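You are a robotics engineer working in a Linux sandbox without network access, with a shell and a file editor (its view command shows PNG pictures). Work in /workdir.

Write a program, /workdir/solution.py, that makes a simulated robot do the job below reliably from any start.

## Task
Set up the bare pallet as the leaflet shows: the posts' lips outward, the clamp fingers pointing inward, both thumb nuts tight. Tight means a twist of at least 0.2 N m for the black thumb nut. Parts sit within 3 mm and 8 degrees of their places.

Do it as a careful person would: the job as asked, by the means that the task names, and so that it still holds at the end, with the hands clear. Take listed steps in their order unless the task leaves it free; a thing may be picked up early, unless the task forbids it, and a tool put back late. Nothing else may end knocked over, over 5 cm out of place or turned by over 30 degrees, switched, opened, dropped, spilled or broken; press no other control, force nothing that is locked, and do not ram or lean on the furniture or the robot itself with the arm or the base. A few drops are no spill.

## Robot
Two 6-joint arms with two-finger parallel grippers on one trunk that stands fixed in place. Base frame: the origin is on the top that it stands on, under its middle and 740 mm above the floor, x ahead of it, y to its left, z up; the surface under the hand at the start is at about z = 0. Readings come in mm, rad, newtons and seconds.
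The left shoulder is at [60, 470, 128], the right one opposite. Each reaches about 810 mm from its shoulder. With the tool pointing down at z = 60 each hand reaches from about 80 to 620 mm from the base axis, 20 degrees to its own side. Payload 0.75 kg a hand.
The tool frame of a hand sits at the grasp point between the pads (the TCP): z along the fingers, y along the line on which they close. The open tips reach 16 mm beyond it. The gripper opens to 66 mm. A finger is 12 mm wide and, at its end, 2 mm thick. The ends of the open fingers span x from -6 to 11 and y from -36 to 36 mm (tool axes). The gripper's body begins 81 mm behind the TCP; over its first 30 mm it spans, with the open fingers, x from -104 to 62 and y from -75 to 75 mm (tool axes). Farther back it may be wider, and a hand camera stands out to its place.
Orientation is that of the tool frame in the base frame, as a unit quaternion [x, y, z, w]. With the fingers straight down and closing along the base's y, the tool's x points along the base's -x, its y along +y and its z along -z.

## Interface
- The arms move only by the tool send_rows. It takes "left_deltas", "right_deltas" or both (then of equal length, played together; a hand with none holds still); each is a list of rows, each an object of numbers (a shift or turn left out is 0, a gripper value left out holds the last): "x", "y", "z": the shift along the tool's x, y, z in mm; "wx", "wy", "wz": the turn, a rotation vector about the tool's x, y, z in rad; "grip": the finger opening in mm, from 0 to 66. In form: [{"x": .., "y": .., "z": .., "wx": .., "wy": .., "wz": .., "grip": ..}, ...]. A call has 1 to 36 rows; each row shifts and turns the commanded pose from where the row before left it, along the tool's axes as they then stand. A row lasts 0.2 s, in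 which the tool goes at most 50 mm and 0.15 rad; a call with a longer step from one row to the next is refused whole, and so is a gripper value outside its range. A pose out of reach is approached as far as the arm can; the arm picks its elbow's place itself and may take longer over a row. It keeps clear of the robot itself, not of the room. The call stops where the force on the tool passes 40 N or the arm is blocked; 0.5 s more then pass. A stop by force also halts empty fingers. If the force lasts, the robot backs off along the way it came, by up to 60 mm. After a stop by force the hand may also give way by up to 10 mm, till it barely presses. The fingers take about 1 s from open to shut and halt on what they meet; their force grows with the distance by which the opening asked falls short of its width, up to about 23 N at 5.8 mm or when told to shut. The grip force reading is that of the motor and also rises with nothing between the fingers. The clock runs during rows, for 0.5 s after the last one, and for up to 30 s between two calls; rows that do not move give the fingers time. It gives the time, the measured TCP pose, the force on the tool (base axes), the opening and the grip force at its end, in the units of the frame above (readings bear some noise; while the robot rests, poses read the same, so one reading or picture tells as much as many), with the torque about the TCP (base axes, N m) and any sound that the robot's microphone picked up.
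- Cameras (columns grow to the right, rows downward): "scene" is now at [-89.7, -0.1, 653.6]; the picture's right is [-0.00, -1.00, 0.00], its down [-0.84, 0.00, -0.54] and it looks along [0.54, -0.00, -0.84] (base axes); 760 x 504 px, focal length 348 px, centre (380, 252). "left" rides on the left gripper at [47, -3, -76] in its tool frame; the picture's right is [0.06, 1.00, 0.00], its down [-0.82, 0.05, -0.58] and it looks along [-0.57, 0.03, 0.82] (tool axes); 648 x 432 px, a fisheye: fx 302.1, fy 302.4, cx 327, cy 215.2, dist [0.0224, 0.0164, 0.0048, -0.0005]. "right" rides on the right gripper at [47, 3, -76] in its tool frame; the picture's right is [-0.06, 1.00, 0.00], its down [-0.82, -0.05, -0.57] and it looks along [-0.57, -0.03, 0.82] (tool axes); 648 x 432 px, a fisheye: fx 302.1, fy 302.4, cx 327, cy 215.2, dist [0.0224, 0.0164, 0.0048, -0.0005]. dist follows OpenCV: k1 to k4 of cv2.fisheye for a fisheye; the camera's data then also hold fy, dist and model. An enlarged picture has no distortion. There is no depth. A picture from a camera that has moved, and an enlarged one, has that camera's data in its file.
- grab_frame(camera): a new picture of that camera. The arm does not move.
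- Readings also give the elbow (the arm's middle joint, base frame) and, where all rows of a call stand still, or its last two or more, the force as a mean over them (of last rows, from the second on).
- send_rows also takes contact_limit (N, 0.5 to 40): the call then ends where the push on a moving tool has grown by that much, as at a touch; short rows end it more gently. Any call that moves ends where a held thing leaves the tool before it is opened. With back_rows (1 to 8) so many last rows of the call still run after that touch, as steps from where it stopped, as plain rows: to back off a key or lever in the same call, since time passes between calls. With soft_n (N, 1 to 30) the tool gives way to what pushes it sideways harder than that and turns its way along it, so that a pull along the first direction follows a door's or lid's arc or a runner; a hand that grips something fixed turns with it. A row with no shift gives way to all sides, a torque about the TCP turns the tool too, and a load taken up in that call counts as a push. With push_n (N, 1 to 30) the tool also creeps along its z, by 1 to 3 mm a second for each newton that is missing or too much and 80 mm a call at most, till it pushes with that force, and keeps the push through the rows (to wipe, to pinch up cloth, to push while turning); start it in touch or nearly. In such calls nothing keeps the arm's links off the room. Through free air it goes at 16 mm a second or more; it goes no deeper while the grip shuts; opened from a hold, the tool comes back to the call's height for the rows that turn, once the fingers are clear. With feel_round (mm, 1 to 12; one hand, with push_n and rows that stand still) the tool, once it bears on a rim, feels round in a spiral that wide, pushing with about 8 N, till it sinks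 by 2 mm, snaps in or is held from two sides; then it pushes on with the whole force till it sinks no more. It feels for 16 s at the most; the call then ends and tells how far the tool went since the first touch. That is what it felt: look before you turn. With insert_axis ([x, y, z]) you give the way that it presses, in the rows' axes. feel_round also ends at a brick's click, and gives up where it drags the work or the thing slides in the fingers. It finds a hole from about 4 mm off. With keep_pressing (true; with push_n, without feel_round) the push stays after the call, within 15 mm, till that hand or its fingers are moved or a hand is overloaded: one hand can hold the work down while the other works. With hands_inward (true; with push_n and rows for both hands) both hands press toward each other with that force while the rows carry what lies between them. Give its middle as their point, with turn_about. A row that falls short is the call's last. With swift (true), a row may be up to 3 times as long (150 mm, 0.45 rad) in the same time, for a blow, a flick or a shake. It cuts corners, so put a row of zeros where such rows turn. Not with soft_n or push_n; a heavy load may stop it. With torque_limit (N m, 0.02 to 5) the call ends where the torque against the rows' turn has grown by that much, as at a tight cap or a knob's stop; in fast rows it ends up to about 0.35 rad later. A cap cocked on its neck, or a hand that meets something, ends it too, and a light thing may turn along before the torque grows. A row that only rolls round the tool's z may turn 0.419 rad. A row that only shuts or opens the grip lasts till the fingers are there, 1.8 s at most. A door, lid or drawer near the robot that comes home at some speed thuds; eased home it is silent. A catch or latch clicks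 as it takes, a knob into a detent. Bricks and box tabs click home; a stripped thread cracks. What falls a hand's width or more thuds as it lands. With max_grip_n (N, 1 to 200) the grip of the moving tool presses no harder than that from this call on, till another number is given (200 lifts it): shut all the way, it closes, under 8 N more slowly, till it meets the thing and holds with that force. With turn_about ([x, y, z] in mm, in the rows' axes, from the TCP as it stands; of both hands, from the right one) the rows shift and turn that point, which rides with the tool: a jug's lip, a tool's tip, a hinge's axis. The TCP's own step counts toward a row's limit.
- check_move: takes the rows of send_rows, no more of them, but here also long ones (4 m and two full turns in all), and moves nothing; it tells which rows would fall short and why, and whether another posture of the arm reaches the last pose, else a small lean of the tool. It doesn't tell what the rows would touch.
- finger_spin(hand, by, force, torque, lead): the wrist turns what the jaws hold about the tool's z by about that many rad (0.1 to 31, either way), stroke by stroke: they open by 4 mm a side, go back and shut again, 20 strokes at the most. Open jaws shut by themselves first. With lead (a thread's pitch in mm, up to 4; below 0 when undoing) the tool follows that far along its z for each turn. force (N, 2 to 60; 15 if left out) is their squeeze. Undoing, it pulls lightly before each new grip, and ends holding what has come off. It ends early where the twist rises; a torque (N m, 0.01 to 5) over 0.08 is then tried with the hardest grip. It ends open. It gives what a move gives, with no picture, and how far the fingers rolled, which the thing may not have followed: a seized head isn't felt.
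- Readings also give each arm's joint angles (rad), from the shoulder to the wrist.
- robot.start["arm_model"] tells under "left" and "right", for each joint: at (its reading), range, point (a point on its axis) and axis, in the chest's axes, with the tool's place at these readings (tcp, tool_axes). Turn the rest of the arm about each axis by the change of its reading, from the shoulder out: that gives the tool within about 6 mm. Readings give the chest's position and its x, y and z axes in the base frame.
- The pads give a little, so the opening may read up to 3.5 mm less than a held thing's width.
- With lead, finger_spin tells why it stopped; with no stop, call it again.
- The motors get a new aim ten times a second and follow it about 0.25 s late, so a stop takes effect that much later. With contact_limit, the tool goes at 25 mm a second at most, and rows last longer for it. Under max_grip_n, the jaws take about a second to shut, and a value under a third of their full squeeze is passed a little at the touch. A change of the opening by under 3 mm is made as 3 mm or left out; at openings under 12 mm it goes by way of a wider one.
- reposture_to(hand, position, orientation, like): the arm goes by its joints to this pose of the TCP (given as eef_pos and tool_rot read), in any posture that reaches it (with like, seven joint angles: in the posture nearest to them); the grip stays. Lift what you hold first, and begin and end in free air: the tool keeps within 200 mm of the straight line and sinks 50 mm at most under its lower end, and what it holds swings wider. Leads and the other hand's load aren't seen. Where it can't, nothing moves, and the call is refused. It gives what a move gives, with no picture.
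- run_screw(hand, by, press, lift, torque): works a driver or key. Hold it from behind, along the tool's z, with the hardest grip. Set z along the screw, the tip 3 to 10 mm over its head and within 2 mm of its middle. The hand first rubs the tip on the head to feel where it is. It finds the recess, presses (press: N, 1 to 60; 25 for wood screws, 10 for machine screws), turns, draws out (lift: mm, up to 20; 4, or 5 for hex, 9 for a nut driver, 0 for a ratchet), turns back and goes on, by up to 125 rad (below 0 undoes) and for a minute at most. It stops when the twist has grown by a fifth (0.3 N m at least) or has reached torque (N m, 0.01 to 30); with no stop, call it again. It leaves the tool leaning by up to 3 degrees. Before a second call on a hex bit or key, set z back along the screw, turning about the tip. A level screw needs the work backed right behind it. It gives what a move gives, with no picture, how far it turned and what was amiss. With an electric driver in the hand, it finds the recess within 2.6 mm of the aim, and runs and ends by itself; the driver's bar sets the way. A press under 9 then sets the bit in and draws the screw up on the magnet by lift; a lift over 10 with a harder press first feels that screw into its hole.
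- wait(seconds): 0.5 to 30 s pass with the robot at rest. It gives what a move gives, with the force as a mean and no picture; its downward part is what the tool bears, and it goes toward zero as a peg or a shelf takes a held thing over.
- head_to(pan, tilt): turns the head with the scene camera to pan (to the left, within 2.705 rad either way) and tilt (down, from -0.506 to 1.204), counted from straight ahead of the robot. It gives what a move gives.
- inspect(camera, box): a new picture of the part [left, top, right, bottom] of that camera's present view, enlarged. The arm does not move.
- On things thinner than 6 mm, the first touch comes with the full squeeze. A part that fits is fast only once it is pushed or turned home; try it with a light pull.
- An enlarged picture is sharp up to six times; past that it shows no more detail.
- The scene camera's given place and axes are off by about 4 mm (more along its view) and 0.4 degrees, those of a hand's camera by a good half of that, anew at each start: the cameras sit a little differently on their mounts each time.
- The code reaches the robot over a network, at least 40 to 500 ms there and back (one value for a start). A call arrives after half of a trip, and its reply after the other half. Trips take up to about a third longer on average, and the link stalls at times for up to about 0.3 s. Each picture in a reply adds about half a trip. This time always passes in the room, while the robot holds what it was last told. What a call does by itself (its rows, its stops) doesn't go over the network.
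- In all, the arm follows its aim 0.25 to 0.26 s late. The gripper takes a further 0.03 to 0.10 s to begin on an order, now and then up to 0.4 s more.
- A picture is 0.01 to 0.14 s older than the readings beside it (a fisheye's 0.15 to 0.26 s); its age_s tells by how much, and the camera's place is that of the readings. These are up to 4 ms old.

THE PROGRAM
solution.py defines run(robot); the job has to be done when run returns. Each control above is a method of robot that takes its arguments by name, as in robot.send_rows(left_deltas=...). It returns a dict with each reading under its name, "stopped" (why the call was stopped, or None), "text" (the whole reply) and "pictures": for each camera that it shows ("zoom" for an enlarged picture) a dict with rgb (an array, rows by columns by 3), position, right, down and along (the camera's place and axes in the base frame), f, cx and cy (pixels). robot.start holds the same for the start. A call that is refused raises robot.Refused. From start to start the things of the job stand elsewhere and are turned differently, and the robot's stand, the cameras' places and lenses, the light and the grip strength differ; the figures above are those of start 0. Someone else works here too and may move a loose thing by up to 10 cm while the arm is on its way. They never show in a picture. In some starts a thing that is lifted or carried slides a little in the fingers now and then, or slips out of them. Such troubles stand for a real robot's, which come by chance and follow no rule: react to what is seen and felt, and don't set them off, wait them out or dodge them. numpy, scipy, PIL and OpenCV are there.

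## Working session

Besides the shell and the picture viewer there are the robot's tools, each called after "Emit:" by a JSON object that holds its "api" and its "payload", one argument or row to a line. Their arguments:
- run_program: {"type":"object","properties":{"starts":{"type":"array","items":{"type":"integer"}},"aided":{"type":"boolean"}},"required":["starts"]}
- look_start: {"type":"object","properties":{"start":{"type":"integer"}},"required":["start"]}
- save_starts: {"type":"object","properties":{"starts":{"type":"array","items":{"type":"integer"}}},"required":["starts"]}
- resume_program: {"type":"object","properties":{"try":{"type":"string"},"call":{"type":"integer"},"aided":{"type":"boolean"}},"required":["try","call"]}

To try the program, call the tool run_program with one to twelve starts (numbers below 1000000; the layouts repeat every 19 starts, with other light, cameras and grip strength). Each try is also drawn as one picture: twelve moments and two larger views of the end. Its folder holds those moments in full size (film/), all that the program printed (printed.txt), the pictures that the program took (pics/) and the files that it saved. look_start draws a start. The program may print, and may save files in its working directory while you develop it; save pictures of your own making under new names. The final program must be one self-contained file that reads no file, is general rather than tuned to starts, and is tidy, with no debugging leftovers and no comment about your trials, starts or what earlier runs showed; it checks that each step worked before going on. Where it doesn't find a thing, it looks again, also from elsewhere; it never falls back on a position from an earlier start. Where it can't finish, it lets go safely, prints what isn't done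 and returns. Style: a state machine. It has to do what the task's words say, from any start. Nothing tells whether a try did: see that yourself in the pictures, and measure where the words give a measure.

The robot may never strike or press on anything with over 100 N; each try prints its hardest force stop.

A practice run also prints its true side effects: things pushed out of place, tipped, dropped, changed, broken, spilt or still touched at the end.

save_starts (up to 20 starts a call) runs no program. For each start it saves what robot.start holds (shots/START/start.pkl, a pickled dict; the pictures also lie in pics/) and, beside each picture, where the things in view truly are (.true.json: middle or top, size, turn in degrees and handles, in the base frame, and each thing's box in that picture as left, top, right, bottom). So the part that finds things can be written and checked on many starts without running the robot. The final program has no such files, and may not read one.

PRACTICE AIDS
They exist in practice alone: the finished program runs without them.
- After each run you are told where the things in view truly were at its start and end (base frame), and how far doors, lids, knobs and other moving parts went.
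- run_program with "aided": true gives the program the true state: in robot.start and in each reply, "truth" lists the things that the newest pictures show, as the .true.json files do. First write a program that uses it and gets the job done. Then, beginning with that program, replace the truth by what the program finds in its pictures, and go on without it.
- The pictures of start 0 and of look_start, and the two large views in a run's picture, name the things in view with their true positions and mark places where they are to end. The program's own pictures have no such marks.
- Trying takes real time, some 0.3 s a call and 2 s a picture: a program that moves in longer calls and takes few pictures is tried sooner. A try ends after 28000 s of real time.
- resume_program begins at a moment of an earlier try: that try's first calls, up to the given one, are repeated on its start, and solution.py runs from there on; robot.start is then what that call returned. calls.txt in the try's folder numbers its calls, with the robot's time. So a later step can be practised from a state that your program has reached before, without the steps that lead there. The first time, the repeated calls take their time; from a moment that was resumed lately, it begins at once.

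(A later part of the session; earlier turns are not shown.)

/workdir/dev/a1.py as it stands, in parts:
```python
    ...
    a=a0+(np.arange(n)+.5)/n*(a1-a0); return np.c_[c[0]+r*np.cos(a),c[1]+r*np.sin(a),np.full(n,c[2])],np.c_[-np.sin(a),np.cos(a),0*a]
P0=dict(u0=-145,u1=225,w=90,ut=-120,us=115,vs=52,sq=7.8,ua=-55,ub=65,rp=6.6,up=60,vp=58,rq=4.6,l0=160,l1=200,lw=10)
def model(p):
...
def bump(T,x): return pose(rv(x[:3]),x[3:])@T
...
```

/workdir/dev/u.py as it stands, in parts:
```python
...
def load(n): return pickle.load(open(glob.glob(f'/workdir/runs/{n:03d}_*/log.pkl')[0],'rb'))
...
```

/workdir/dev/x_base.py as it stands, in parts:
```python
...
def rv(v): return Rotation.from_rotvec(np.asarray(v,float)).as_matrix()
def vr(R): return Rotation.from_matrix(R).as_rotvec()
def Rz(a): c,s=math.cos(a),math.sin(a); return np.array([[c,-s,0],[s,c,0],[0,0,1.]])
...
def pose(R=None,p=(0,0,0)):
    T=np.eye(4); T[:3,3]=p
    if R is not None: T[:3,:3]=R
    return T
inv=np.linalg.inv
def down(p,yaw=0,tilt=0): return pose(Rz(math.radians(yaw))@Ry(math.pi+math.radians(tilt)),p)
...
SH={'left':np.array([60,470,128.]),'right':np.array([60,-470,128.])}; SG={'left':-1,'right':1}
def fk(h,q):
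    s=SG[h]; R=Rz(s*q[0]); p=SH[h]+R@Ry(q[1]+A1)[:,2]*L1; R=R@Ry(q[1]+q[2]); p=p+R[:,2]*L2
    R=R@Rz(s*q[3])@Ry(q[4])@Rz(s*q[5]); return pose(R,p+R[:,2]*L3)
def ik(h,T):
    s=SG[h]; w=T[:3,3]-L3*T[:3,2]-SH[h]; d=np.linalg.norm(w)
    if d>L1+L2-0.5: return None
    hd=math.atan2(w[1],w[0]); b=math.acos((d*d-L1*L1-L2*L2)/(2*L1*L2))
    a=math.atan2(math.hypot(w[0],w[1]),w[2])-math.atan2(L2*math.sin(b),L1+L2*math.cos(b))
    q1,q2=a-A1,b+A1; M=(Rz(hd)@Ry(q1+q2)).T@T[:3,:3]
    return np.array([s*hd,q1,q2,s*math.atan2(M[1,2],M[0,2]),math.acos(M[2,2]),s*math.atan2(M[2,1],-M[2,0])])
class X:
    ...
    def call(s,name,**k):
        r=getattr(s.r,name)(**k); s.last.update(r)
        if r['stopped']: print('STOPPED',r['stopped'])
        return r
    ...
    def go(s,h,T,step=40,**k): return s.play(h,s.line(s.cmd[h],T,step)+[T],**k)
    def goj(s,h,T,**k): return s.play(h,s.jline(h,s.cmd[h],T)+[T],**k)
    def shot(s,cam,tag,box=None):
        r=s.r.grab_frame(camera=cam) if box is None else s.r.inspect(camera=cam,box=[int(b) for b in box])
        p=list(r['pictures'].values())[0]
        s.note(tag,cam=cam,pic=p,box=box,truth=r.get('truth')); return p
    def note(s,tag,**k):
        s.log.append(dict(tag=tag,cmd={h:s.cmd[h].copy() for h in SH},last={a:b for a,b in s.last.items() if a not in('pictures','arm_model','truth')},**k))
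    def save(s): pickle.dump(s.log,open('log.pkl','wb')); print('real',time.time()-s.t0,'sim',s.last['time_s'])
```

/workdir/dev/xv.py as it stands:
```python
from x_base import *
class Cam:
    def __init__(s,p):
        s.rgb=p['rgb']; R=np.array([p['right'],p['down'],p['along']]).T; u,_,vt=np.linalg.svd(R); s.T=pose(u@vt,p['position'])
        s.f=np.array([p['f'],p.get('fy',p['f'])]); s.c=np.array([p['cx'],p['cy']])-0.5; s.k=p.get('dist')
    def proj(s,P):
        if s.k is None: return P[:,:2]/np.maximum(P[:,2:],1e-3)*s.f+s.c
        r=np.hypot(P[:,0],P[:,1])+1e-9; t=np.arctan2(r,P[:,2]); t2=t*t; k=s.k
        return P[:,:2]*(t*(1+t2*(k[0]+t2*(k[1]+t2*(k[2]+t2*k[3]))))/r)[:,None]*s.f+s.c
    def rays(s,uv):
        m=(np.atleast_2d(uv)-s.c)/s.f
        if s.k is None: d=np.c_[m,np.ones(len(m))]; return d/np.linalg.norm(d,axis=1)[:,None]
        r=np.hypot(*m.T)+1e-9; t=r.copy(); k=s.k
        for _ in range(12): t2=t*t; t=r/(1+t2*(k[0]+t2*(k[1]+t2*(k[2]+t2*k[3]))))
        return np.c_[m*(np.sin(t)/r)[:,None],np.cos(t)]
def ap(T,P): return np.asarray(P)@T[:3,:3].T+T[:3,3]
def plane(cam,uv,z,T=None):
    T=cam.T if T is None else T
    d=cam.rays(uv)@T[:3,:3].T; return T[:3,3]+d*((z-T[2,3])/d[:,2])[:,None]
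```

```bash
cd /workdir/dev; cat > a2.py <<'EOF'
from a1 import *
D=pickle.load(open('a1.pkl','rb'))
keys=[k for k in P0 if k!='u0' and k!='u1']; 
from scipy.sparse import lil_matrix
def bundle(D,P,intr=False):
    def unpack(x):
        p=dict(P); p.update(zip(keys,x[:len(keys)])); p['u0']=P['u0']+x[len(keys)]; p['u1']=P['u1']+x[len(keys)]; return p
    nk=len(keys)+1+6
    def f(x):
        X,t=model(unpack(x)); r=[]
        for i,(l,cam,T,m,n,ok) in enumerate(D):
            uv=cam.proj(ap(bump(T,x[nk+6*i:nk+6*i+6]),X[ok]))
            if intr and l['cam']!='scene':
                e=x[nk-6:nk-3] if l['cam']=='left' else x[nk-3:nk]
                uv=(uv-cam.c)*(1+e[0]/100)+cam.c+e[1:]
            r.append(((uv-m[ok])*n[ok]).sum(1))
        return np.concatenate(r+[x[nk-6:nk]*.01])
    x0=np.r_[[P[k] for k in keys],0,np.zeros(6+6*len(D))]
    r=least_squares(f,x0,loss='cauchy',f_scale=.3,max_nfev=12,x_scale='jac')
    print({k:round(float(v),2) for k,v in unpack(r.x).items()},r.x[nk-6:nk],np.median(abs(r.fun)))
    return unpack(r.x),[bump(d[2],r.x[nk+6*i:nk+6*i+6]) for i,d in enumerate(D)]
bundle(D[:5],P0)
p,Ts=bundle(D[5:],P0,True)
p,Ts=bundle(D[5:],P0,False)
EOF
python3 a2.py
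```

```text
{'u0': -145.0, 'u1': 225.0, 'w': 90.0, 'ut': -120.0, 'us': 115.0, 'vs': 52.0, 'sq': 7.8, 'ua': -55.0, 'ub': 65.0, 'rp': 6.6, 'up': 60.0, 'vp': 58.0, 'rq': 4.6, 'l0': 160.0, 'l1': 200.0, 'lw': 10.0} [0. 0. 0. 0. 0. 0.] 0.25945032697743803
{'u0': -145.13, 'u1': 224.87, 'w': 90.09, 'ut': -120.07, 'us': 115.02, 'vs': 51.99, 'sq': 7.3, 'ua': -55.0, 'ub': 65.03, 'rp': 6.13, 'up': 60.03, 'vp': 58.01, 'rq': 4.08, 'l0': 160.38, 'l1': 200.05, 'lw': 9.87} [ 0.04  0.09  1.49  0.16 -0.68  1.38] 0.11920140511850265
{'u0': -145.15, 'u1': 224.85, 'w': 90.06, 'ut': -120.06, 'us': 114.97, 'vs': 51.97, 'sq': 7.3, 'ua': -54.97, 'ub': 65.0, 'rp': 6.13, 'up': 60.0, 'vp': 57.99, 'rq': 4.08, 'l0': 160.32, 'l1': 200.02, 'lw': 9.86} [ 0.  0.  0. -0.  0. -0.] 0.11927274292610264
```

```bash
cd /workdir/dev; sed -i 's/sq=7.8/sq=7.3/; s/rp=6.6/rp=6.13/; s/rq=4.6,l0=160,l1=200,lw=10/rq=4.08,l0=160.3,l1=200,lw=9.87/' a1.py; python3 a1.py | head -5; cat > a3.py <<'EOF'
from a1 import *
D=pickle.load(open('a1.pkl','rb'))
for zt in (32,):
 W=pose(Rz(-np.pi/2),(390,50,zt))
 for h in('left','right'):
    S=[]
    for l,cam,T,m,n,ok in D:
        if l['cam']!=h or l['tag']=='grip26': continue
        M=pose(Rotation.from_quat(l['last'][h+'_tool_rot']).as_matrix(),l['last'][h+'_eef_pos']); C=inv(M)@cam.T
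        S.append((ik(h,M),C,W@inv(T)@inv(C),ik(h,l['cmd'][h])))
    def run(name,fn,n,prior):
        def f(x,show=False):
            r=[]
            for q,C,Tt,qc in S:
                P=fn(q,x[6:],qc)@pose(rv(x[:3]),x[3:6]); d=np.r_[np.degrees(vr(Tt[:3,:3]@P[:3,:3].T))/.1,(Tt[:3,3]-P[:3,3])/.3]; r.append(d)
            if show: return np.array(r)*[.1,.1,.1,.3,.3,.3]
            return np.concatenate(r+[x/np.r_[[.005]*3,[2.5]*3,prior]])
        r=least_squares(f,np.zeros(6+n)); print(h,name,'rms',f(r.x,True).std(0),'mount',np.degrees(r.x[:3]),r.x[3:6],'par',r.x[6:]/prior); return f(r.x,True)
    run('joint',lambda q,x,qc:fk(h,q+x),6,np.full(6,.0175))
    def base(q,x,qc):
        T=fk(h,q); return pose(rv(x[:3])@T[:3,:3],T[:3,3]+x[3:6])
    run('base',base,6,np.r_[[.0175]*3,[3]*3])
    def both(q,x,qc):
        T=fk(h,q+x[:6]); return pose(rv(x[6:9])@T[:3,:3],T[:3,3]+x[9:12])
    run('both',both,12,np.r_[[.0175]*9,[3]*3])
    def play(q,x,qc):
        T=fk(h,q+x[:6]+x[12:18]*np.tanh((qc-q)/.004)); return pose(rv(x[6:9])@T[:3,:3],T[:3,3]+x[9:12])
    print(run('play',play,18,np.r_[[.0175]*9,[3]*3,[.0175]*6]))
EOF
python3 a3.py
```

```text
scene 323 0.15557463794023757 [-1.67  0.66 -2.2 ] [-0.29  0.2  -0.28]
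scene 129 0.28546017061572737 [-2.47  0.81 -1.36] [-0.34  0.2  -0.27]
scene 111 0.2500388805465543 [-1.96  7.53 -2.61] [-0.62  0.17 -0.65]
scene 120 0.21057602774806983 [-0.66 -0.1  -0.4 ] [-0.28  0.35 -0.23]
scene 105 0.24521915934993957 [-0.61  0.23 -2.49] [-0.25  0.26 -0.31]
left joint rms [0.03 0.05 0.09 0.34 0.42 0.58] mount [0.05 0.21 0.12] [ 4.68  1.19 -2.23] par [-0.44  0.47 -0.28  0.32  0.59 -1.52]
left base rms [0.09 0.05 0.13 0.23 0.28 0.36] mount [0.06 0.16 0.87] [4.8  1.11 0.23] par [ 0.53  0.77 -0.32  0.64  0.72 -0.07]
left both rms [0.04 0.04 0.07 0.23 0.16 0.15] mount [0.09 0.17 0.1 ] [ 4.79  1.02 -0.32] par [-0.09 -0.16  0.07  0.71  0.54 -1.26  0.56 -0.07  0.08  1.52  0.42 -0.57]
left play rms [0.04 0.04 0.06 0.2  0.1  0.15] mount [0.09 0.17 0.1 ] [ 4.86  1.05 -0.23] par [-0.11 -0.16  0.06  0.67  0.53 -1.27  0.55 -0.03  0.07  1.44  0.38 -0.56 -0.04 -0.   -0.   -0.02 -0.03 -0.04]
[[ 0.04 -0.01  0.    0.08 -0.1   0.02]
 [ 0.04 -0.02 -0.04  0.36 -0.02 -0.26]
 [ 0.01  0.   -0.06 -0.29 -0.03  0.1 ]
 [-0.05 -0.05 -0.05 -0.36  0.14  0.1 ]
 [ 0.04 -0.02  0.19 -0.08 -0.11 -0.33]
 [ 0.03  0.01  0.03 -0.14 -0.05  0.  ]
 [-0.03  0.05 -0.02 -0.06  0.13  0.24]
 [-0.09 -0.01  0.04 -0.02  0.21  0.12]
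 [ 0.05 -0.11 -0.05 -0.04  0.02 -0.1 ]
 [ 0.03  0.05 -0.02  0.13 -0.1  -0.04]
 [-0.    0.04  0.    0.28  0.01  0.09]
 [-0.03  0.03 -0.01  0.14 -0.12  0.05]
 [-0.03  0.04 -0.02  0.05  0.03 -0.  ]]
right joint rms [0.07 0.08 0.05 0.58 0.7  0.77] mount [ 0.02 -0.07 -0.02] [-1.3  -1.31 -2.35] par [-0.3   1.22 -1.27 -0.9   2.11 -0.22]
right base rms [0.06 0.16 0.2  0.57 0.27 0.3 ] mount [-0.02 -0.19  0.08] [-1.45 -1.15  3.9 ] par [-2.3   0.53 -0.07  1.13 -1.64  0.77]
right both rms [0.04 0.06 0.05 0.3  0.23 0.21] mount [-0.01 -0.13  0.02] [-1.12 -1.12  1.8 ] par [ 0.29  0.28 -0.54 -1.02  2.22  0.21 -0.11  0.27 -0.12  1.99  0.11 -0.09]
right play rms [0.04 0.06 0.05 0.23 0.21 0.22] mount [-0.02 -0.13  0.02] [-1.1  -1.18  1.12] par [ 0.21  0.3  -0.53 -0.98  2.21  0.2  -0.08  0.27 -0.05  1.79  0.25 -0.25 -0.04 -0.01 -0.01  0.09  0.   -0.04]
[[ 0.02 -0.06 -0.06 -0.17 -0.12 -0.3 ]
 [-0.02  0.05 -0.06  0.04 -0.04  0.3 ]
 [-0.02 -0.01 -0.05  0.17 -0.09  0.04]
 [-0.03  0.02  0.03  0.09  0.1  -0.02]
 [-0.02 -0.   -0.02 -0.06  0.03  0.22]
 [-0.04  0.04  0.03 -0.36 -0.3  -0.2 ]
 [-0.07 -0.09 -0.01 -0.27  0.26  0.21]
 [ 0.04  0.01  0.03 -0.37 -0.4  -0.27]
 [ 0.02 -0.04 -0.07  0.09  0.05 -0.15]
 [-0.06 -0.08  0.08  0.02  0.01  0.26]
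 [ 0.07  0.11  0.05  0.38  0.22  0.26]
 [ 0.05 -0.04  0.01  0.15  0.4  -0.19]
 [ 0.06  0.09  0.06  0.34 -0.12 -0.17]]
```

```bash
cd /workdir/dev; cat > e2.py <<'EOF'
def run(robot):
    x=X(robot)
    truth=robot.start['truth']
    for h,sy in(('left',1),('right',-1)):
        T=x.cmd[h].copy(); T[2,3]=max(T[2,3],220); x.go(h,T); x.goj(h,down((330,470*sy,220),0))
    x.call('head_to',pan=0,tilt=1.0)
    p=x.shot('scene','scene'); f=p['f']
    w,hh=0.68*f,0.68*f*504/760
    for cy in(252-0.17*f,252+0.22*f):
        for cx in(380-0.62*f,380,380+0.62*f):
            x.shot('scene','tile',(max(0,cx-w/2),cy-hh/2,min(760,cx+w/2),cy+hh/2))
    x.shot('scene','leaflet',(380-.4*f,max(0,252-.75*f),380+.5*f,252-.15*f))
    for h,sy in(('left',1),('right',-1)):
        for p,yaw,tilt in [((350,380*sy,200),-90*sy,0),((300,100*sy,170),0,0),((360,40*sy,170),-90*sy,0),((380,100*sy,170),-175*sy,0),((340,-60*sy,170),-90*sy,-35),((340,40*sy,170),70*sy,0),((200,120*sy,150),0,0),((200,300*sy,150),-50*sy,0),((450,300*sy,170),-110*sy,25)]:
            T=down(p,yaw,tilt)
            if ik(h,T) is None: continue
            x.goj(h,T); x.shot(h,'cal')
        x.goj(h,down((330,380*sy,200),0)); T=x.cmd[h]
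        x.shot(h,'tip66'); x.shot(h,'tip66z',(205,100,445,260))
        x.play(h,[T]*4,grip=20); x.shot(h,'tip20'); x.shot(h,'tip20z',(265,120,385,220))
        x.play(h,[T]*4,grip=66)
        done=set()
        for t in truth:
            c=np.array(t['centre']); key=(t['name'],t['tilt'])
            if key in done or not(140<c[0]<510) or c[1]*sy<0 or 'block' in t['name'] or 'pallet' in t['name']: continue
            d=c[:2]-SH[h][:2]; yaw=math.degrees(math.atan2(d[1],d[0]))
            T=down((c[0]-40*math.cos(math.radians(yaw)),c[1]-40*math.sin(math.radians(yaw)),125),yaw)
            if ik(h,T) is None or np.linalg.norm(d)<280: continue
            done.add(key); U=T.copy(); U[2,3]=170
            if ik(h,U) is None: continue
            x.goj(h,U); x.go(h,T); x.shot(h,'part'); x.log[-1]['thing']=t; x.go(h,U)
        x.goj(h,down((330,470*sy,220),0))
    x.save()
EOF
cat x_base.py e2.py > ../solution.py
```

```text
(no output)
```

Emit:
{"api": "run_program", "payload": {
  "starts": [0,6,10,13],
  "aided": true
}}

```text
start 0: the program ran to its end; ended at 131 s after 93 calls; force stops 0; side effects: none; picture: runs/006_start0/film.png
truly, at the start (base frame, mm): tall corner post middle [376.0, 460.0, 37.0], turned 118.0 degrees; tall corner post middle [568.0, 225.0, 37.0], turned 7.0 degrees; short corner post middle [192.0, 40.0, 28.0], turned 78.0 degrees; short corner post middle [206.0, -27.0, 28.0], turned 26.0 degrees; rest pad middle [175.0, 152.0, 14.0], turned -9.0 degrees; locating pin middle [240.0, 270.0, 38.0], turned -100.0 degrees; rest pad middle [522.0, 206.0, 21.0], turned 103.0 degrees; locating pin middle [230.0, 209.0, 38.0], turned -100.0 degrees; spacer sleeve middle [521.0, -118.0, 18.0], turned 180.0 degrees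; clamp finger middle [188.0, -147.0, 6.0], turned 19.0 degrees; spacer sleeve middle [153.0, -280.0, 18.0], turned -5.0 degrees; clamp finger middle [409.0, -250.0, 6.0], turned -148.0 degrees; black thumb nut middle [238.0, -310.0, 8.0], turned 60.0 degrees; black thumb nut middle [345.0, -285.0, 8.0], turned 21.0 degrees; bare pallet middle [390.0, 10.0, 47.0], turned -90.0 degrees; pin block middle [204.0, 245.0, 11.0], turned -100.0 degrees
truly, at the end (base frame, mm): tall corner post middle [376.0, 460.0, 37.0], turned 118.0 degrees; tall corner post middle [568.0, 225.0, 37.0], turned 7.0 degrees; short corner post middle [192.0, 40.0, 28.0], turned 78.0 degrees; short corner post middle [206.0, -27.0, 28.0], turned 26.0 degrees; rest pad middle [175.0, 152.0, 14.0], turned -9.0 degrees; locating pin middle [240.0, 270.0, 38.0], turned -100.0 degrees; rest pad middle [522.0, 206.0, 21.0], turned 103.0 degrees; locating pin middle [230.0, 209.0, 38.0], turned -100.0 degrees; spacer sleeve middle [521.0, -118.0, 18.0], turned 180.0 degrees; clamp finger middle [188.0, -147.0, 6.0], turned 19.0 degrees; spacer sleeve middle [153.0, -280.0, 18.0], turned -5.0 degrees; clamp finger middle [409.0, -250.0, 6.0], turned -148.0 degrees; black thumb nut middle [238.0, -310.0, 8.0], turned 60.0 degrees; black thumb nut middle [345.0, -285.0, 8.0], turned 21.0 degrees; post block middle [455.0, 305.0, 11.0], turned -90.0 degrees; pin block middle [204.0, 245.0, 11.0], turned -100.0 degrees
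real 85.41578197479248 sim 130.4

start 6: the program ran to its end; ended at 138 s after 85 calls; force stops 0; side effects: none; picture: runs/006_start6/film.png
truly, at the start (base frame, mm): tall corner post middle [510.0, 267.0, 37.0], turned -122.0 degrees; tall corner post middle [495.0, 121.0, 37.0], turned -61.0 degrees; short corner post middle [508.0, 342.0, 13.0], turned 115.0 degrees; short corner post middle [194.0, 32.0, 28.0], turned 62.0 degrees; rest pad middle [121.0, 85.0, 21.0], turned -111.0 degrees; locating pin middle [289.0, 302.0, 38.0], turned -90.0 degrees; rest pad middle [95.0, 205.0, 21.0], turned -69.0 degrees; locating pin middle [290.0, 240.0, 38.0], turned -90.0 degrees; spacer sleeve middle [229.0, -369.0, 18.0], turned 72.0 degrees; clamp finger middle [135.0, -25.0, 6.0], turned 163.0 degrees; spacer sleeve middle [66.0, -58.0, 18.0], turned 56.0 degrees; clamp finger middle [439.0, -271.0, 6.0], turned 78.0 degrees; black thumb nut middle [122.0, -201.0, 8.0], turned -167.0 degrees; black thumb nut middle [217.0, -433.0, 8.0], turned -47.0 degrees; bare pallet middle [340.0, -40.0, 47.0], turned -90.0 degrees; post block middle [395.0, 282.0, 11.0], turned -86.0 degrees
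truly, at the end (base frame, mm): tall corner post middle [510.0, 267.0, 37.0], turned -122.0 degrees; tall corner post middle [495.0, 121.0, 37.0], turned -61.0 degrees; short corner post middle [508.0, 342.0, 13.0], turned 115.0 degrees; short corner post middle [194.0, 32.0, 28.0], turned 62.0 degrees; rest pad middle [121.0, 85.0, 21.0], turned -111.0 degrees; locating pin middle [289.0, 302.0, 38.0], turned -90.0 degrees; rest pad middle [95.0, 205.0, 21.0], turned -69.0 degrees; locating pin middle [290.0, 240.0, 38.0], turned -90.0 degrees; spacer sleeve middle [229.0, -369.0, 18.0], turned 72.0 degrees; clamp finger middle [135.0, -25.0, 6.0], turned 163.0 degrees; spacer sleeve middle [66.0, -58.0, 18.0], turned 56.0 degrees; clamp finger middle [439.0, -271.0, 6.0], turned 78.0 degrees; black thumb nut middle [122.0, -201.0, 8.0], turned -167.0 degrees; black thumb nut middle [217.0, -433.0, 8.0], turned -47.0 degrees; post block middle [395.0, 282.0, 11.0], turned -86.0 degrees; pin block middle [259.0, 271.0, 11.0], turned -90.0 degrees
real 87.9578070640564 sim 137.8

start 10: the program ran to its end; ended at 151 s after 89 calls; force stops 0; side effects: none; picture: runs/006_start10/film.png
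truly, at the start (base frame, mm): tall corner post middle [689.0, 291.0, 37.0], turned 113.0 degrees; tall corner post middle [426.0, 443.0, 37.0], turned 65.0 degrees; short corner post middle [155.0, 360.0, 28.0], turned 42.0 degrees; short corner post middle [525.0, 10.0, 28.0], turned -40.0 degrees; rest pad middle [212.0, -25.0, 21.0], turned -77.0 degrees; locating pin middle [332.0, 328.0, 38.0], turned -79.0 degrees; rest pad middle [250.0, 112.0, 21.0], turned 45.0 degrees; locating pin middle [343.0, 267.0, 38.0], turned -79.0 degrees; spacer sleeve middle [407.0, -217.0, 18.0], turned 157.0 degrees; clamp finger middle [535.0, -286.0, 6.0], turned 115.0 degrees; spacer sleeve middle [422.0, -308.0, 18.0], turned 52.0 degrees; clamp finger middle [134.0, -335.0, 6.0], turned 14.0 degrees; black thumb nut middle [529.0, -195.0, 8.0], turned 151.0 degrees; black thumb nut middle [206.0, -81.0, 8.0], turned 138.0 degrees; bare pallet middle [390.0, 10.0, 47.0], turned -90.0 degrees; pin block middle [307.0, 292.0, 11.0], turned -79.0 degrees
truly, at the end (base frame, mm): tall corner post middle [689.0, 291.0, 37.0], turned 113.0 degrees; tall corner post middle [426.0, 443.0, 37.0], turned 65.0 degrees; short corner post middle [155.0, 360.0, 28.0], turned 42.0 degrees; short corner post middle [525.0, 10.0, 28.0], turned -40.0 degrees; rest pad middle [212.0, -25.0, 21.0], turned -77.0 degrees; locating pin middle [332.0, 328.0, 38.0], turned -79.0 degrees; rest pad middle [250.0, 112.0, 21.0], turned 45.0 degrees; locating pin middle [343.0, 267.0, 38.0], turned -79.0 degrees; spacer sleeve middle [407.0, -217.0, 18.0], turned 157.0 degrees; clamp finger middle [535.0, -286.0, 6.0], turned 115.0 degrees; spacer sleeve middle [422.0, -308.0, 18.0], turned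 52.0 degrees; clamp finger middle [134.0, -335.0, 6.0], turned 14.0 degrees; black thumb nut middle [529.0, -195.0, 8.0], turned 151.0 degrees; black thumb nut middle [206.0, -81.0, 8.0], turned 138.0 degrees; pin block middle [307.0, 292.0, 11.0], turned -79.0 degrees; post block middle [455.0, 305.0, 11.0], turned -90.0 degrees
real 93.56972932815552 sim 150.6

start 13: the program ran to its end; ended at 115 s after 89 calls; force stops 0; side effects: none; picture: runs/006_start13/film.png
truly, at the start (base frame, mm): tall corner post middle [477.0, 405.0, 37.0], turned 39.0 degrees; tall corner post middle [561.0, 357.0, 37.0], turned 163.0 degrees; short corner post middle [52.0, 177.0, 28.0], turned -1.0 degrees; short corner post middle [608.0, 256.0, 28.0], turned 40.0 degrees; rest pad middle [264.0, 136.0, 21.0], turned 178.0 degrees; locating pin middle [331.0, 336.0, 38.0], turned -90.0 degrees; rest pad middle [204.0, 368.0, 21.0], turned -133.0 degrees; locating pin middle [331.0, 274.0, 38.0], turned -90.0 degrees; spacer sleeve middle [163.0, 141.0, 18.0], turned -18.0 degrees; clamp finger middle [419.0, -432.0, 6.0], turned 80.0 degrees; spacer sleeve middle [231.0, -198.0, 18.0], turned 82.0 degrees; clamp finger middle [423.0, -264.0, 6.0], turned -34.0 degrees; black thumb nut middle [522.0, -152.0, 8.0], turned -172.0 degrees; black thumb nut middle [154.0, -332.0, 8.0], turned -153.0 degrees; bare pallet middle [390.0, 10.0, 47.0], turned -90.0 degrees; pin block middle [300.0, 305.0, 11.0], turned -90.0 degrees
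truly, at the end (base frame, mm): tall corner post middle [477.0, 405.0, 37.0], turned 39.0 degrees; tall corner post middle [561.0, 357.0, 37.0], turned 163.0 degrees; short corner post middle [52.0, 177.0, 28.0], turned -1.0 degrees; short corner post middle [608.0, 256.0, 28.0], turned 40.0 degrees; rest pad middle [264.0, 136.0, 21.0], turned 178.0 degrees; locating pin middle [331.0, 336.0, 38.0], turned -90.0 degrees; rest pad middle [204.0, 368.0, 21.0], turned -133.0 degrees; locating pin middle [331.0, 274.0, 38.0], turned -90.0 degrees; spacer sleeve middle [163.0, 141.0, 18.0], turned -18.0 degrees; clamp finger middle [419.0, -432.0, 6.0], turned 80.0 degrees; spacer sleeve middle [231.0, -198.0, 18.0], turned 82.0 degrees; clamp finger middle [423.0, -264.0, 6.0], turned -34.0 degrees; black thumb nut middle [522.0, -152.0, 8.0], turned -172.0 degrees; black thumb nut middle [154.0, -332.0, 8.0], turned -153.0 degrees; pin block middle [300.0, 305.0, 11.0], turned -90.0 degrees; post block middle [455.0, 305.0, 11.0], turned -90.0 degrees
real 77.02243781089783 sim 115.5
```

```bash
ls /workdir/runs
```

```text
002_start1
003_start3
004_start0
005_start0
006_start0
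006_start10
006_start13
006_start6
```

```bash
cd /workdir/dev; cat > u.py <<'EOF'
import pickle,glob,cv2,numpy as np
def load(n,s=None): return pickle.load(open(glob.glob(f'/workdir/runs/{n:03d}_'+('*' if s is None else f'start{s}')+'/log.pkl')[0],'rb'))
def mont(ims,cols,name,scale=1.0,bgr=False):
    ims=[i if bgr else i[...,::-1] for i in ims]
    if scale!=1: ims=[cv2.resize(i,None,fx=scale,fy=scale,interpolation=cv2.INTER_AREA if scale<1 else cv2.INTER_CUBIC) for i in ims]
    H=max(i.shape[0] for i in ims); W=max(i.shape[1] for i in ims)
    rows=-(-len(ims)//cols); out=np.zeros((rows*H,cols*W,3),np.uint8)
    for k,i in enumerate(ims): out[k//cols*H:k//cols*H+i.shape[0],k%cols*W:k%cols*W+i.shape[1]]=i
    cv2.imwrite(f'/workdir/v/{name}.png',out)
EOF
python3 -c "
from xv import *; from u import *
ims=[]
for s in (0,6,13):
  for l in load(6,s):
    if l['tag']=='part':
        c=Cam(l['pic']); uv=c.proj(ap(inv(c.T),[l['thing']['centre']]))[0].astype(int)
        ims.append(cv2.getRectSubPix(c.rgb,(130,130),(float(uv[0]),float(uv[1]))))
mont(ims,6,'a',1.9)
L=load(6,10)
mont([l['pic']['rgb'] for l in L if l['tag']=='tile'],3,'b',.66)
mont([l['pic']['rgb'] for l in L if l['tag'] in('tip66z','tip20z')],2,'c',.8)
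"
```

```text
(no output)
```

View /workdir/v/a.png

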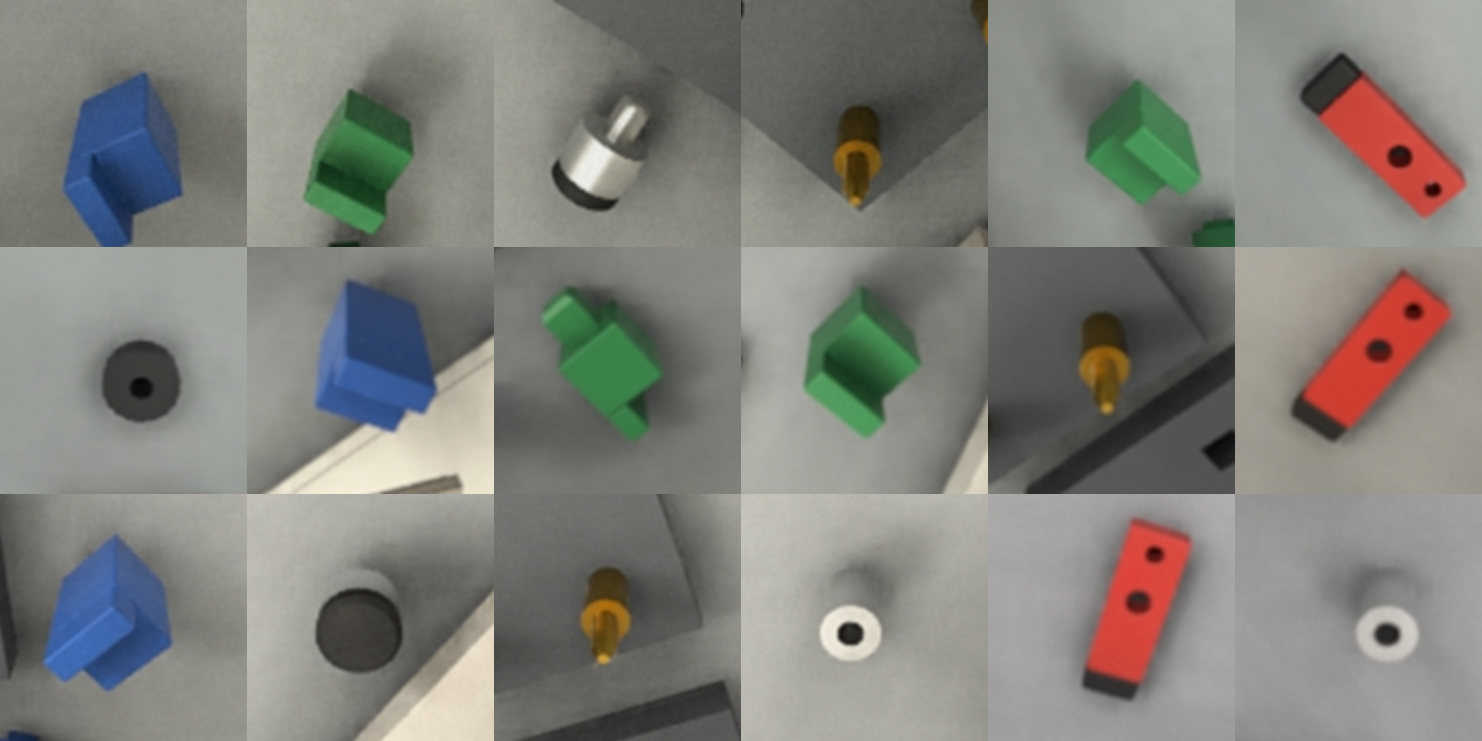

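View /workdir/v/b.png

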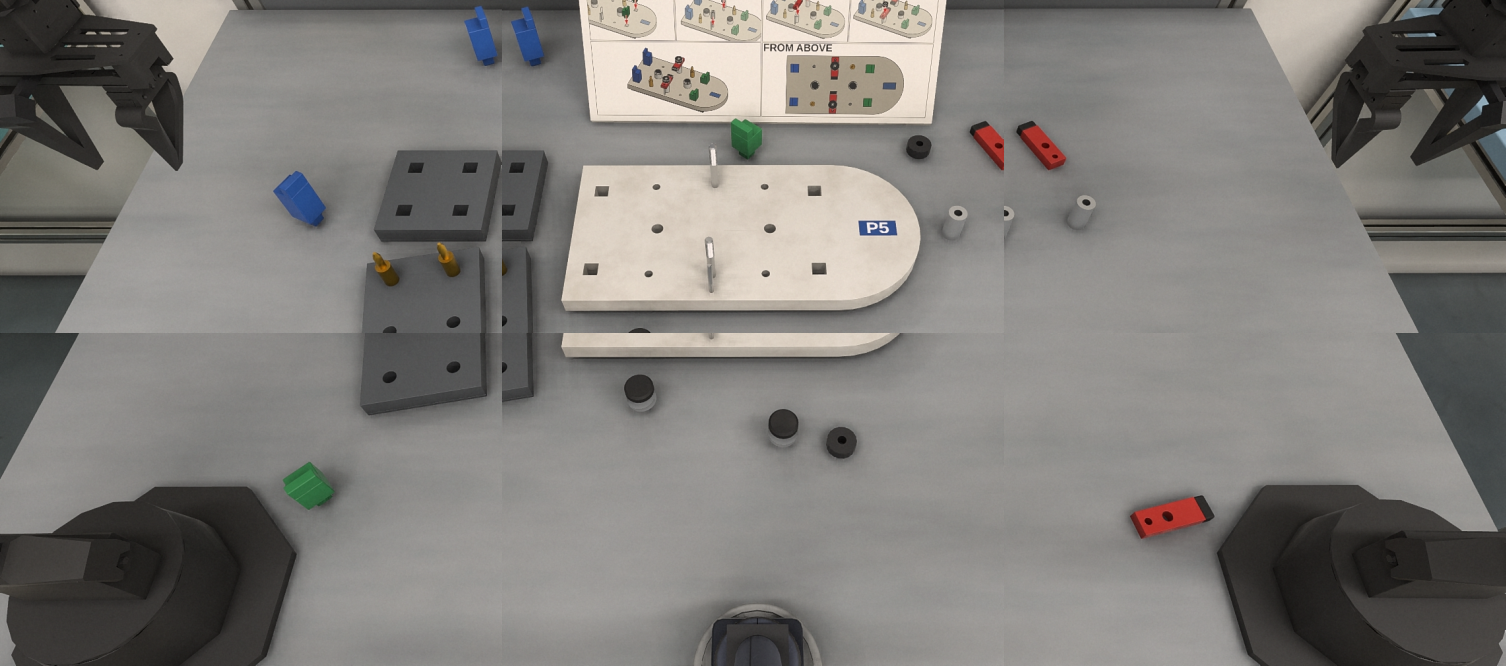

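View /workdir/v/c.png

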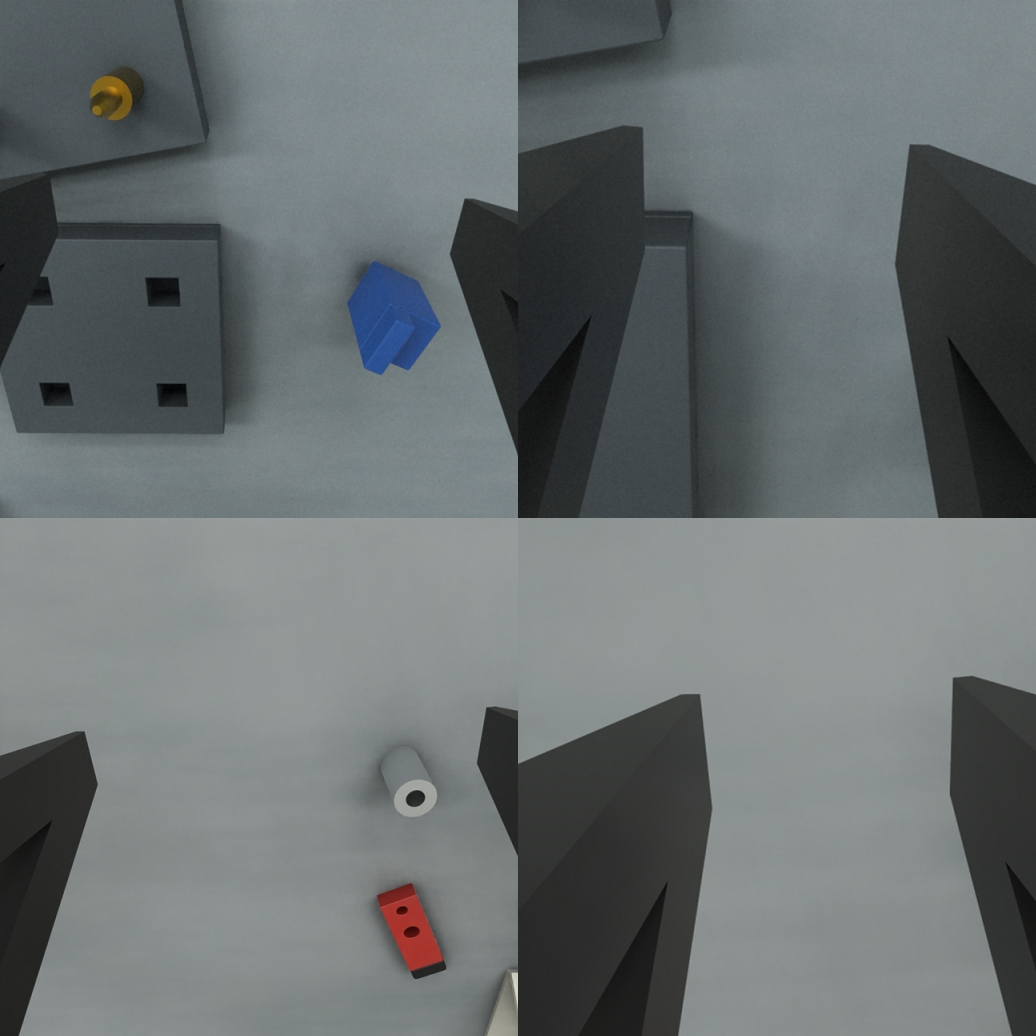

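```bash
cd /workdir/dev; cat > e3.py <<'EOF'
def run(robot):
    x=X(robot); h='left'; rng=np.random.default_rng(0)
    x.goj('right',down((330,-470,220),0))
    T=down((340,110,140),-30); x.goj(h,T); q0=ik(h,T); q=q0.copy()
    for s,n in((1,20),(-1,30),(1,25)):
        for i in range(n):
            q=q+s*0.002; x.play(h,[fk(h,q)]*2); x.note('stair',q=q.copy())
    D=np.array([8,15,15,6,10,7])*1e-3
    for name,hold,N,A in(('d1',1,12,2.),('d2',2,8,1.6),('d3',1,24,2.5),('d4',2,14,1.7)):
        for i in range(6):
            q=q0+rng.normal(0,.015,6); Ts=[fk(h,q)]
            for k in range(N): Ts+=[fk(h,q+D*(A-(A-.4)*k/(N-1))*(-1)**k)]*hold
            x.play(h,Ts+[fk(h,q)]); x.note(name,q=q.copy())
    x.save()
EOF
cat x_base.py e3.py > ../solution.py
```

```text
(no output)
```

Emit:
{"api": "run_program", "payload": {
  "starts": [1]
}}

```text
start 1: the program crashed; ended at 78 s after 78 calls; force stops 0; side effects: none; picture: runs/007_start1/film.png
truly, at the start (base frame, mm): tall corner post middle [542.0, 189.0, 37.0], turned -44.0 degrees; tall corner post middle [179.0, 184.0, 37.0], turned 145.0 degrees; short corner post middle [581.0, 250.0, 28.0], turned -125.0 degrees; short corner post middle [530.0, -54.0, 28.0], turned 73.0 degrees; rest pad middle [227.0, 282.0, 21.0], turned -3.0 degrees; locating pin middle [331.0, 336.0, 38.0], turned -90.0 degrees; rest pad middle [238.0, 113.0, 21.0], turned 56.0 degrees; locating pin middle [331.0, 274.0, 38.0], turned -90.0 degrees; spacer sleeve middle [273.0, -308.0, 18.0], turned -19.0 degrees; clamp finger middle [133.0, -91.0, 6.0], turned -52.0 degrees; spacer sleeve middle [554.0, -413.0, 18.0], turned 20.0 degrees; clamp finger middle [348.0, -375.0, 6.0], turned -159.0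 degrees; black thumb nut middle [427.0, -220.0, 8.0], turned 141.0 degrees; black thumb nut middle [235.0, -143.0, 8.0], turned 117.0 degrees; bare pallet middle [390.0, 10.0, 47.0], turned -90.0 degrees; pin block middle [300.0, 305.0, 11.0], turned -90.0 degrees
truly, at the end (base frame, mm): tall corner post middle [542.0, 189.0, 37.0], turned -44.0 degrees; tall corner post middle [179.0, 184.0, 37.0], turned 145.0 degrees; short corner post middle [581.0, 250.0, 28.0], turned -125.0 degrees; short corner post middle [530.0, -54.0, 28.0], turned 73.0 degrees; rest pad middle [227.0, 282.0, 21.0], turned -3.0 degrees; locating pin middle [331.0, 336.0, 38.0], turned -90.0 degrees; rest pad middle [238.0, 113.0, 21.0], turned 56.0 degrees; locating pin middle [331.0, 274.0, 38.0], turned -90.0 degrees; spacer sleeve middle [273.0, -308.0, 18.0], turned -19.0 degrees; clamp finger middle [133.0, -91.0, 6.0], turned -52.0 degrees; spacer sleeve middle [554.0, -413.0, 18.0], turned 20.0 degrees; clamp finger middle [348.0, -375.0, 6.0], turned -159.0 degrees; black thumb nut middle [427.0, -220.0, 8.0], turned 141.0 degrees; black thumb nut middle [235.0, -143.0, 8.0], turned 117.0 degrees; bare pallet middle [390.0, 10.0, 47.0], turned -90.0 degrees; pin block middle [300.0, 305.0, 11.0], turned -90.0 degrees
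Traceback (most recent call last):
  File "solution.py", line 78, in run
    x.play(h,Ts+[fk(h,q)]); x.note(name,q=q.copy())
    ~~~~~~^^^^^^^^^^^^^^^^
  File "solution.py", line 46, in play
    for i in range(0,len(rows),36): r=s.call('send_rows',**{h+'_deltas':rows[i:i+36]},**k)
                                      ~~~~~~^^^^^^^^^^^^^^^^^^^^^^^^^^^^^^^^^^^^^^^^^^^^^^
  File "solution.py", line 34, in call
    r=getattr(s.r,name)(**k); s.last.update(r)
Refused: row 3 steps farther than a row can; nothing moved
```

```bash
cd /workdir/dev; python3 -c "import matplotlib; print(matplotlib.__version__)"; cat > a4.py <<'EOF'
from xv import *; from u import *
L=load(7); h='left'
for l in L:
    M=pose(Rotation.from_quat(l['last'][h+'_tool_rot']).as_matrix(),l['last'][h+'_eef_pos']); l['qm']=np.delete(l['last'][h+'_joint angles'],2); l['M']=M
S=[l for l in L if l['tag']=='stair']
for j in range(6): print(j,' '.join('%d'%round((l['qm'][j]-S[0]['q'][j])*1000) for l in S))
print('c',' '.join('%d'%round((l['q'][0]-S[0]['q'][0])*1000) for l in S))
print('fk check',np.std([fk(h,l['qm'])[:3,3]-l['M'][:3,3] for l in S],0),np.mean([fk(h,l['qm'])[:3,3]-l['M'][:3,3] for l in S],0))
for t in('d1','d2','d3','d4'):
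    S=[l for l in L if l['tag']==t]; e=np.array([l['qm']-l['q'] for l in S])*1000; p=np.array([l['M'][:3,3]-fk(h,l['q'])[:3,3] for l in S])
    print(t,e.mean(0),e.std(0),p.mean(0),p.std(0))
EOF
python3 a4.py
```

```text
Traceback (most recent call last):
  File "<string>", line 1, in <module>
    import matplotlib; print(matplotlib.__version__)
    ^^^^^^^^^^^^^^^^^
ModuleNotFoundError: No module named 'matplotlib'
Traceback (most recent call last):
  File "/workdir/dev/a4.py", line 2, in <module>
    L=load(7); h='left'
  File "/workdir/dev/u.py", line 2, in load
    def load(n,s=None): return pickle.load(open(glob.glob(f'/workdir/runs/{n:03d}_'+('*' if s is None else f'start{s}')+'/log.pkl')[0],'rb'))
                                                ~~~~~~~~~~~~~~~~~~~~~~~~~~~~~~~~~~~~~~~~~~~~~~~~~~~~~~~~~~~~~~~~~~~~~~~~~~~~~~~~~~~^^^
IndexError: list index out of range
```

```bash
cd /workdir/dev; sed -i 's/D=np.array(\[8,15,15,6,10,7\])/D=np.array([8,14,-14,6,9,7])/' e3.py; cat x_base.py e3.py > ../solution.py; sed -i 's/load(7)/load(8)/' a4.py
```

```text
(no output)
```

Emit:
{"api": "run_program", "payload": {
  "starts": [1]
}}

```text
start 1: the program ran to its end; ended at 198 s after 101 calls; force stops 0; side effects: none; picture: runs/008_start1/film.png
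truly, at the start (base frame, mm): tall corner post middle [542.0, 189.0, 37.0], turned -44.0 degrees; tall corner post middle [179.0, 184.0, 37.0], turned 145.0 degrees; short corner post middle [581.0, 250.0, 28.0], turned -125.0 degrees; short corner post middle [530.0, -54.0, 28.0], turned 73.0 degrees; rest pad middle [227.0, 282.0, 21.0], turned -3.0 degrees; locating pin middle [331.0, 336.0, 38.0], turned -90.0 degrees; rest pad middle [238.0, 113.0, 21.0], turned 56.0 degrees; locating pin middle [331.0, 274.0, 38.0], turned -90.0 degrees; spacer sleeve middle [273.0, -308.0, 18.0], turned -19.0 degrees; clamp finger middle [133.0, -91.0, 6.0], turned -52.0 degrees; spacer sleeve middle [554.0, -413.0, 18.0], turned 20.0 degrees; clamp finger middle [348.0, -375.0, 6.0], turned -159.0 degrees; black thumb nut middle [427.0, -220.0, 8.0], turned 141.0 degrees; black thumb nut middle [235.0, -143.0, 8.0], turned 117.0 degrees; bare pallet middle [390.0, 10.0, 47.0], turned -90.0 degrees; pin block middle [300.0, 305.0, 11.0], turned -90.0 degrees
truly, at the end (base frame, mm): tall corner post middle [542.0, 189.0, 37.0], turned -44.0 degrees; tall corner post middle [179.0, 184.0, 37.0], turned 145.0 degrees; short corner post middle [581.0, 250.0, 28.0], turned -125.0 degrees; short corner post middle [530.0, -54.0, 28.0], turned 73.0 degrees; rest pad middle [227.0, 282.0, 21.0], turned -3.0 degrees; locating pin middle [331.0, 336.0, 38.0], turned -90.0 degrees; rest pad middle [238.0, 113.0, 21.0], turned 56.0 degrees; locating pin middle [331.0, 274.0, 38.0], turned -90.0 degrees; spacer sleeve middle [273.0, -308.0, 18.0], turned -19.0 degrees; clamp finger middle [133.0, -91.0, 6.0], turned -52.0 degrees; spacer sleeve middle [554.0, -413.0, 18.0],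 turned 20.0 degrees; clamp finger middle [348.0, -375.0, 6.0], turned -159.0 degrees; black thumb nut middle [427.0, -220.0, 8.0], turned 141.0 degrees; black thumb nut middle [235.0, -143.0, 8.0], turned 117.0 degrees; bare pallet middle [390.0, 10.0, 47.0], turned -90.0 degrees; pin block middle [300.0, 305.0, 11.0], turned -90.0 degrees
real 99.10122299194336 sim 197.6
```

```bash
cd /workdir/dev; python3 a4.py
```

```text
0 -3 -3 1 4 4 6 10 13 15 17 18 22 22 27 27 27 29 32 34 36 36 36 36 30 27 27 27 25 25 20 18 17 15 13 11 10 6 6 3 1 -3 -3 -6 -8 -10 -10 -13 -15 -15 -18 -18 -18 -18 -18 -15 -13 -10 -8 -8 -4 -1 -1 3 3 6 8 10 10 15 17 18 20 25 25 27
1 -2 -2 -1 5 5 5 8 10 12 15 15 17 20 20 27 27 27 29 32 32 32 32 32 32 32 32 32 32 32 32 32 32 32 31 31 25 25 24 24 19 19 19 15 13 8 8 8 3 3 -1 -1 -2 -2 -2 -2 -2 -2 -2 -2 -2 -2 -2 3 3 3 8 8 8 13 15 15 19 19 24 24
2 -9 -9 -5 -3 2 2 2 4 4 14 14 14 14 17 17 23 23 24 26 31 31 31 31 30 26 26 21 21 19 14 14 12 9 9 7 7 2 2 -5 -5 -5 -5 -7 -9 -12 -12 -16 -16 -21 -23 -23 -24 -23 -23 -16 -16 -16 -14 -14 -14 -5 -3 -3 -3 -2 -2 4 7 7 11 11 11 14 17 21
3 0 3 3 3 5 8 8 8 14 14 17 17 21 21 26 26 29 29 35 35 35 35 31 31 31 26 26 21 21 21 17 17 17 10 10 8 8 1 1 0 0 -5 -5 -5 -9 -14 -14 -14 -19 -19 -19 -19 -12 -12 -11 -9 -9 -5 -5 -2 -2 1 1 3 3 8 8 12 12 15 19 19 19 24 24
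4 3 3 5 8 8 8 10 12 15 17 17 20 24 26 33 33 33 33 40 38 38 38 38 34 34 31 31 29 22 26 20 15 19 15 15 8 8 6 8 -1 1 -1 -4 -4 -6 -6 -9 -14 -14 -20 -14 -14 -18 -14 -14 -13 -9 -2 -2 -1 -2 -1 5 5 6 10 10 10 15 20 20 20 22 26 26
5 -2 -2 3 6 6 8 13 15 15 17 19 22 22 26 26 26 26 31 33 33 33 33 33 29 26 26 26 22 20 17 13 12 10 8 8 6 5 5 3 -1 -2 -2 -6 -8 -11 -11 -14 -18 -18 -21 -21 -21 -21 -20 -18 -16 -14 -13 -13 -1 3 3 6 8 8 8 10 10 15 17 19 20 24 24 24
c 0 2 4 6 8 10 12 14 16 18 20 22 24 26 28 30 32 34 36 38 36 34 32 30 28 26 24 22 20 18 16 14 12 10 8 6 4 2 0 -2 -4 -6 -8 -10 -12 -14 -16 -18 -20 -22 -20 -18 -16 -14 -12 -10 -8 -6 -4 -2 0 2 4 6 8 10 12 14 16 18 20 22 24 26 28
fk check [0.28 0.26 0.34] [ 0.19 -0.31 -0.15]
d1 [ 0.05 10.36 -1.04  0.27  1.15  0.14] [0.83 1.88 1.82 1.08 1.32 1.54] [-0.22  0.01 -4.19] [0.28 0.37 1.21]
d2 [-0.8   7.06 -1.91 -0.09  0.15 -2.22] [1.6  0.8  1.54 1.56 1.88 2.76] [ 0.46  0.19 -2.42] [0.62 0.38 0.42]
d3 [ 0.54  9.68 -2.95 -0.31  2.68 -1.76] [1.5  1.36 1.92 1.2  1.2  2.66] [-0.13 -0.09 -3.18] [0.26 0.53 0.94]
d4 [-1.09  9.97 -3.4  -0.11  0.05 -3.15] [1.31 0.76 1.99 1.88 1.61 1.92] [ 0.87 -0.02 -3.22] [0.46 0.55 0.64]
```

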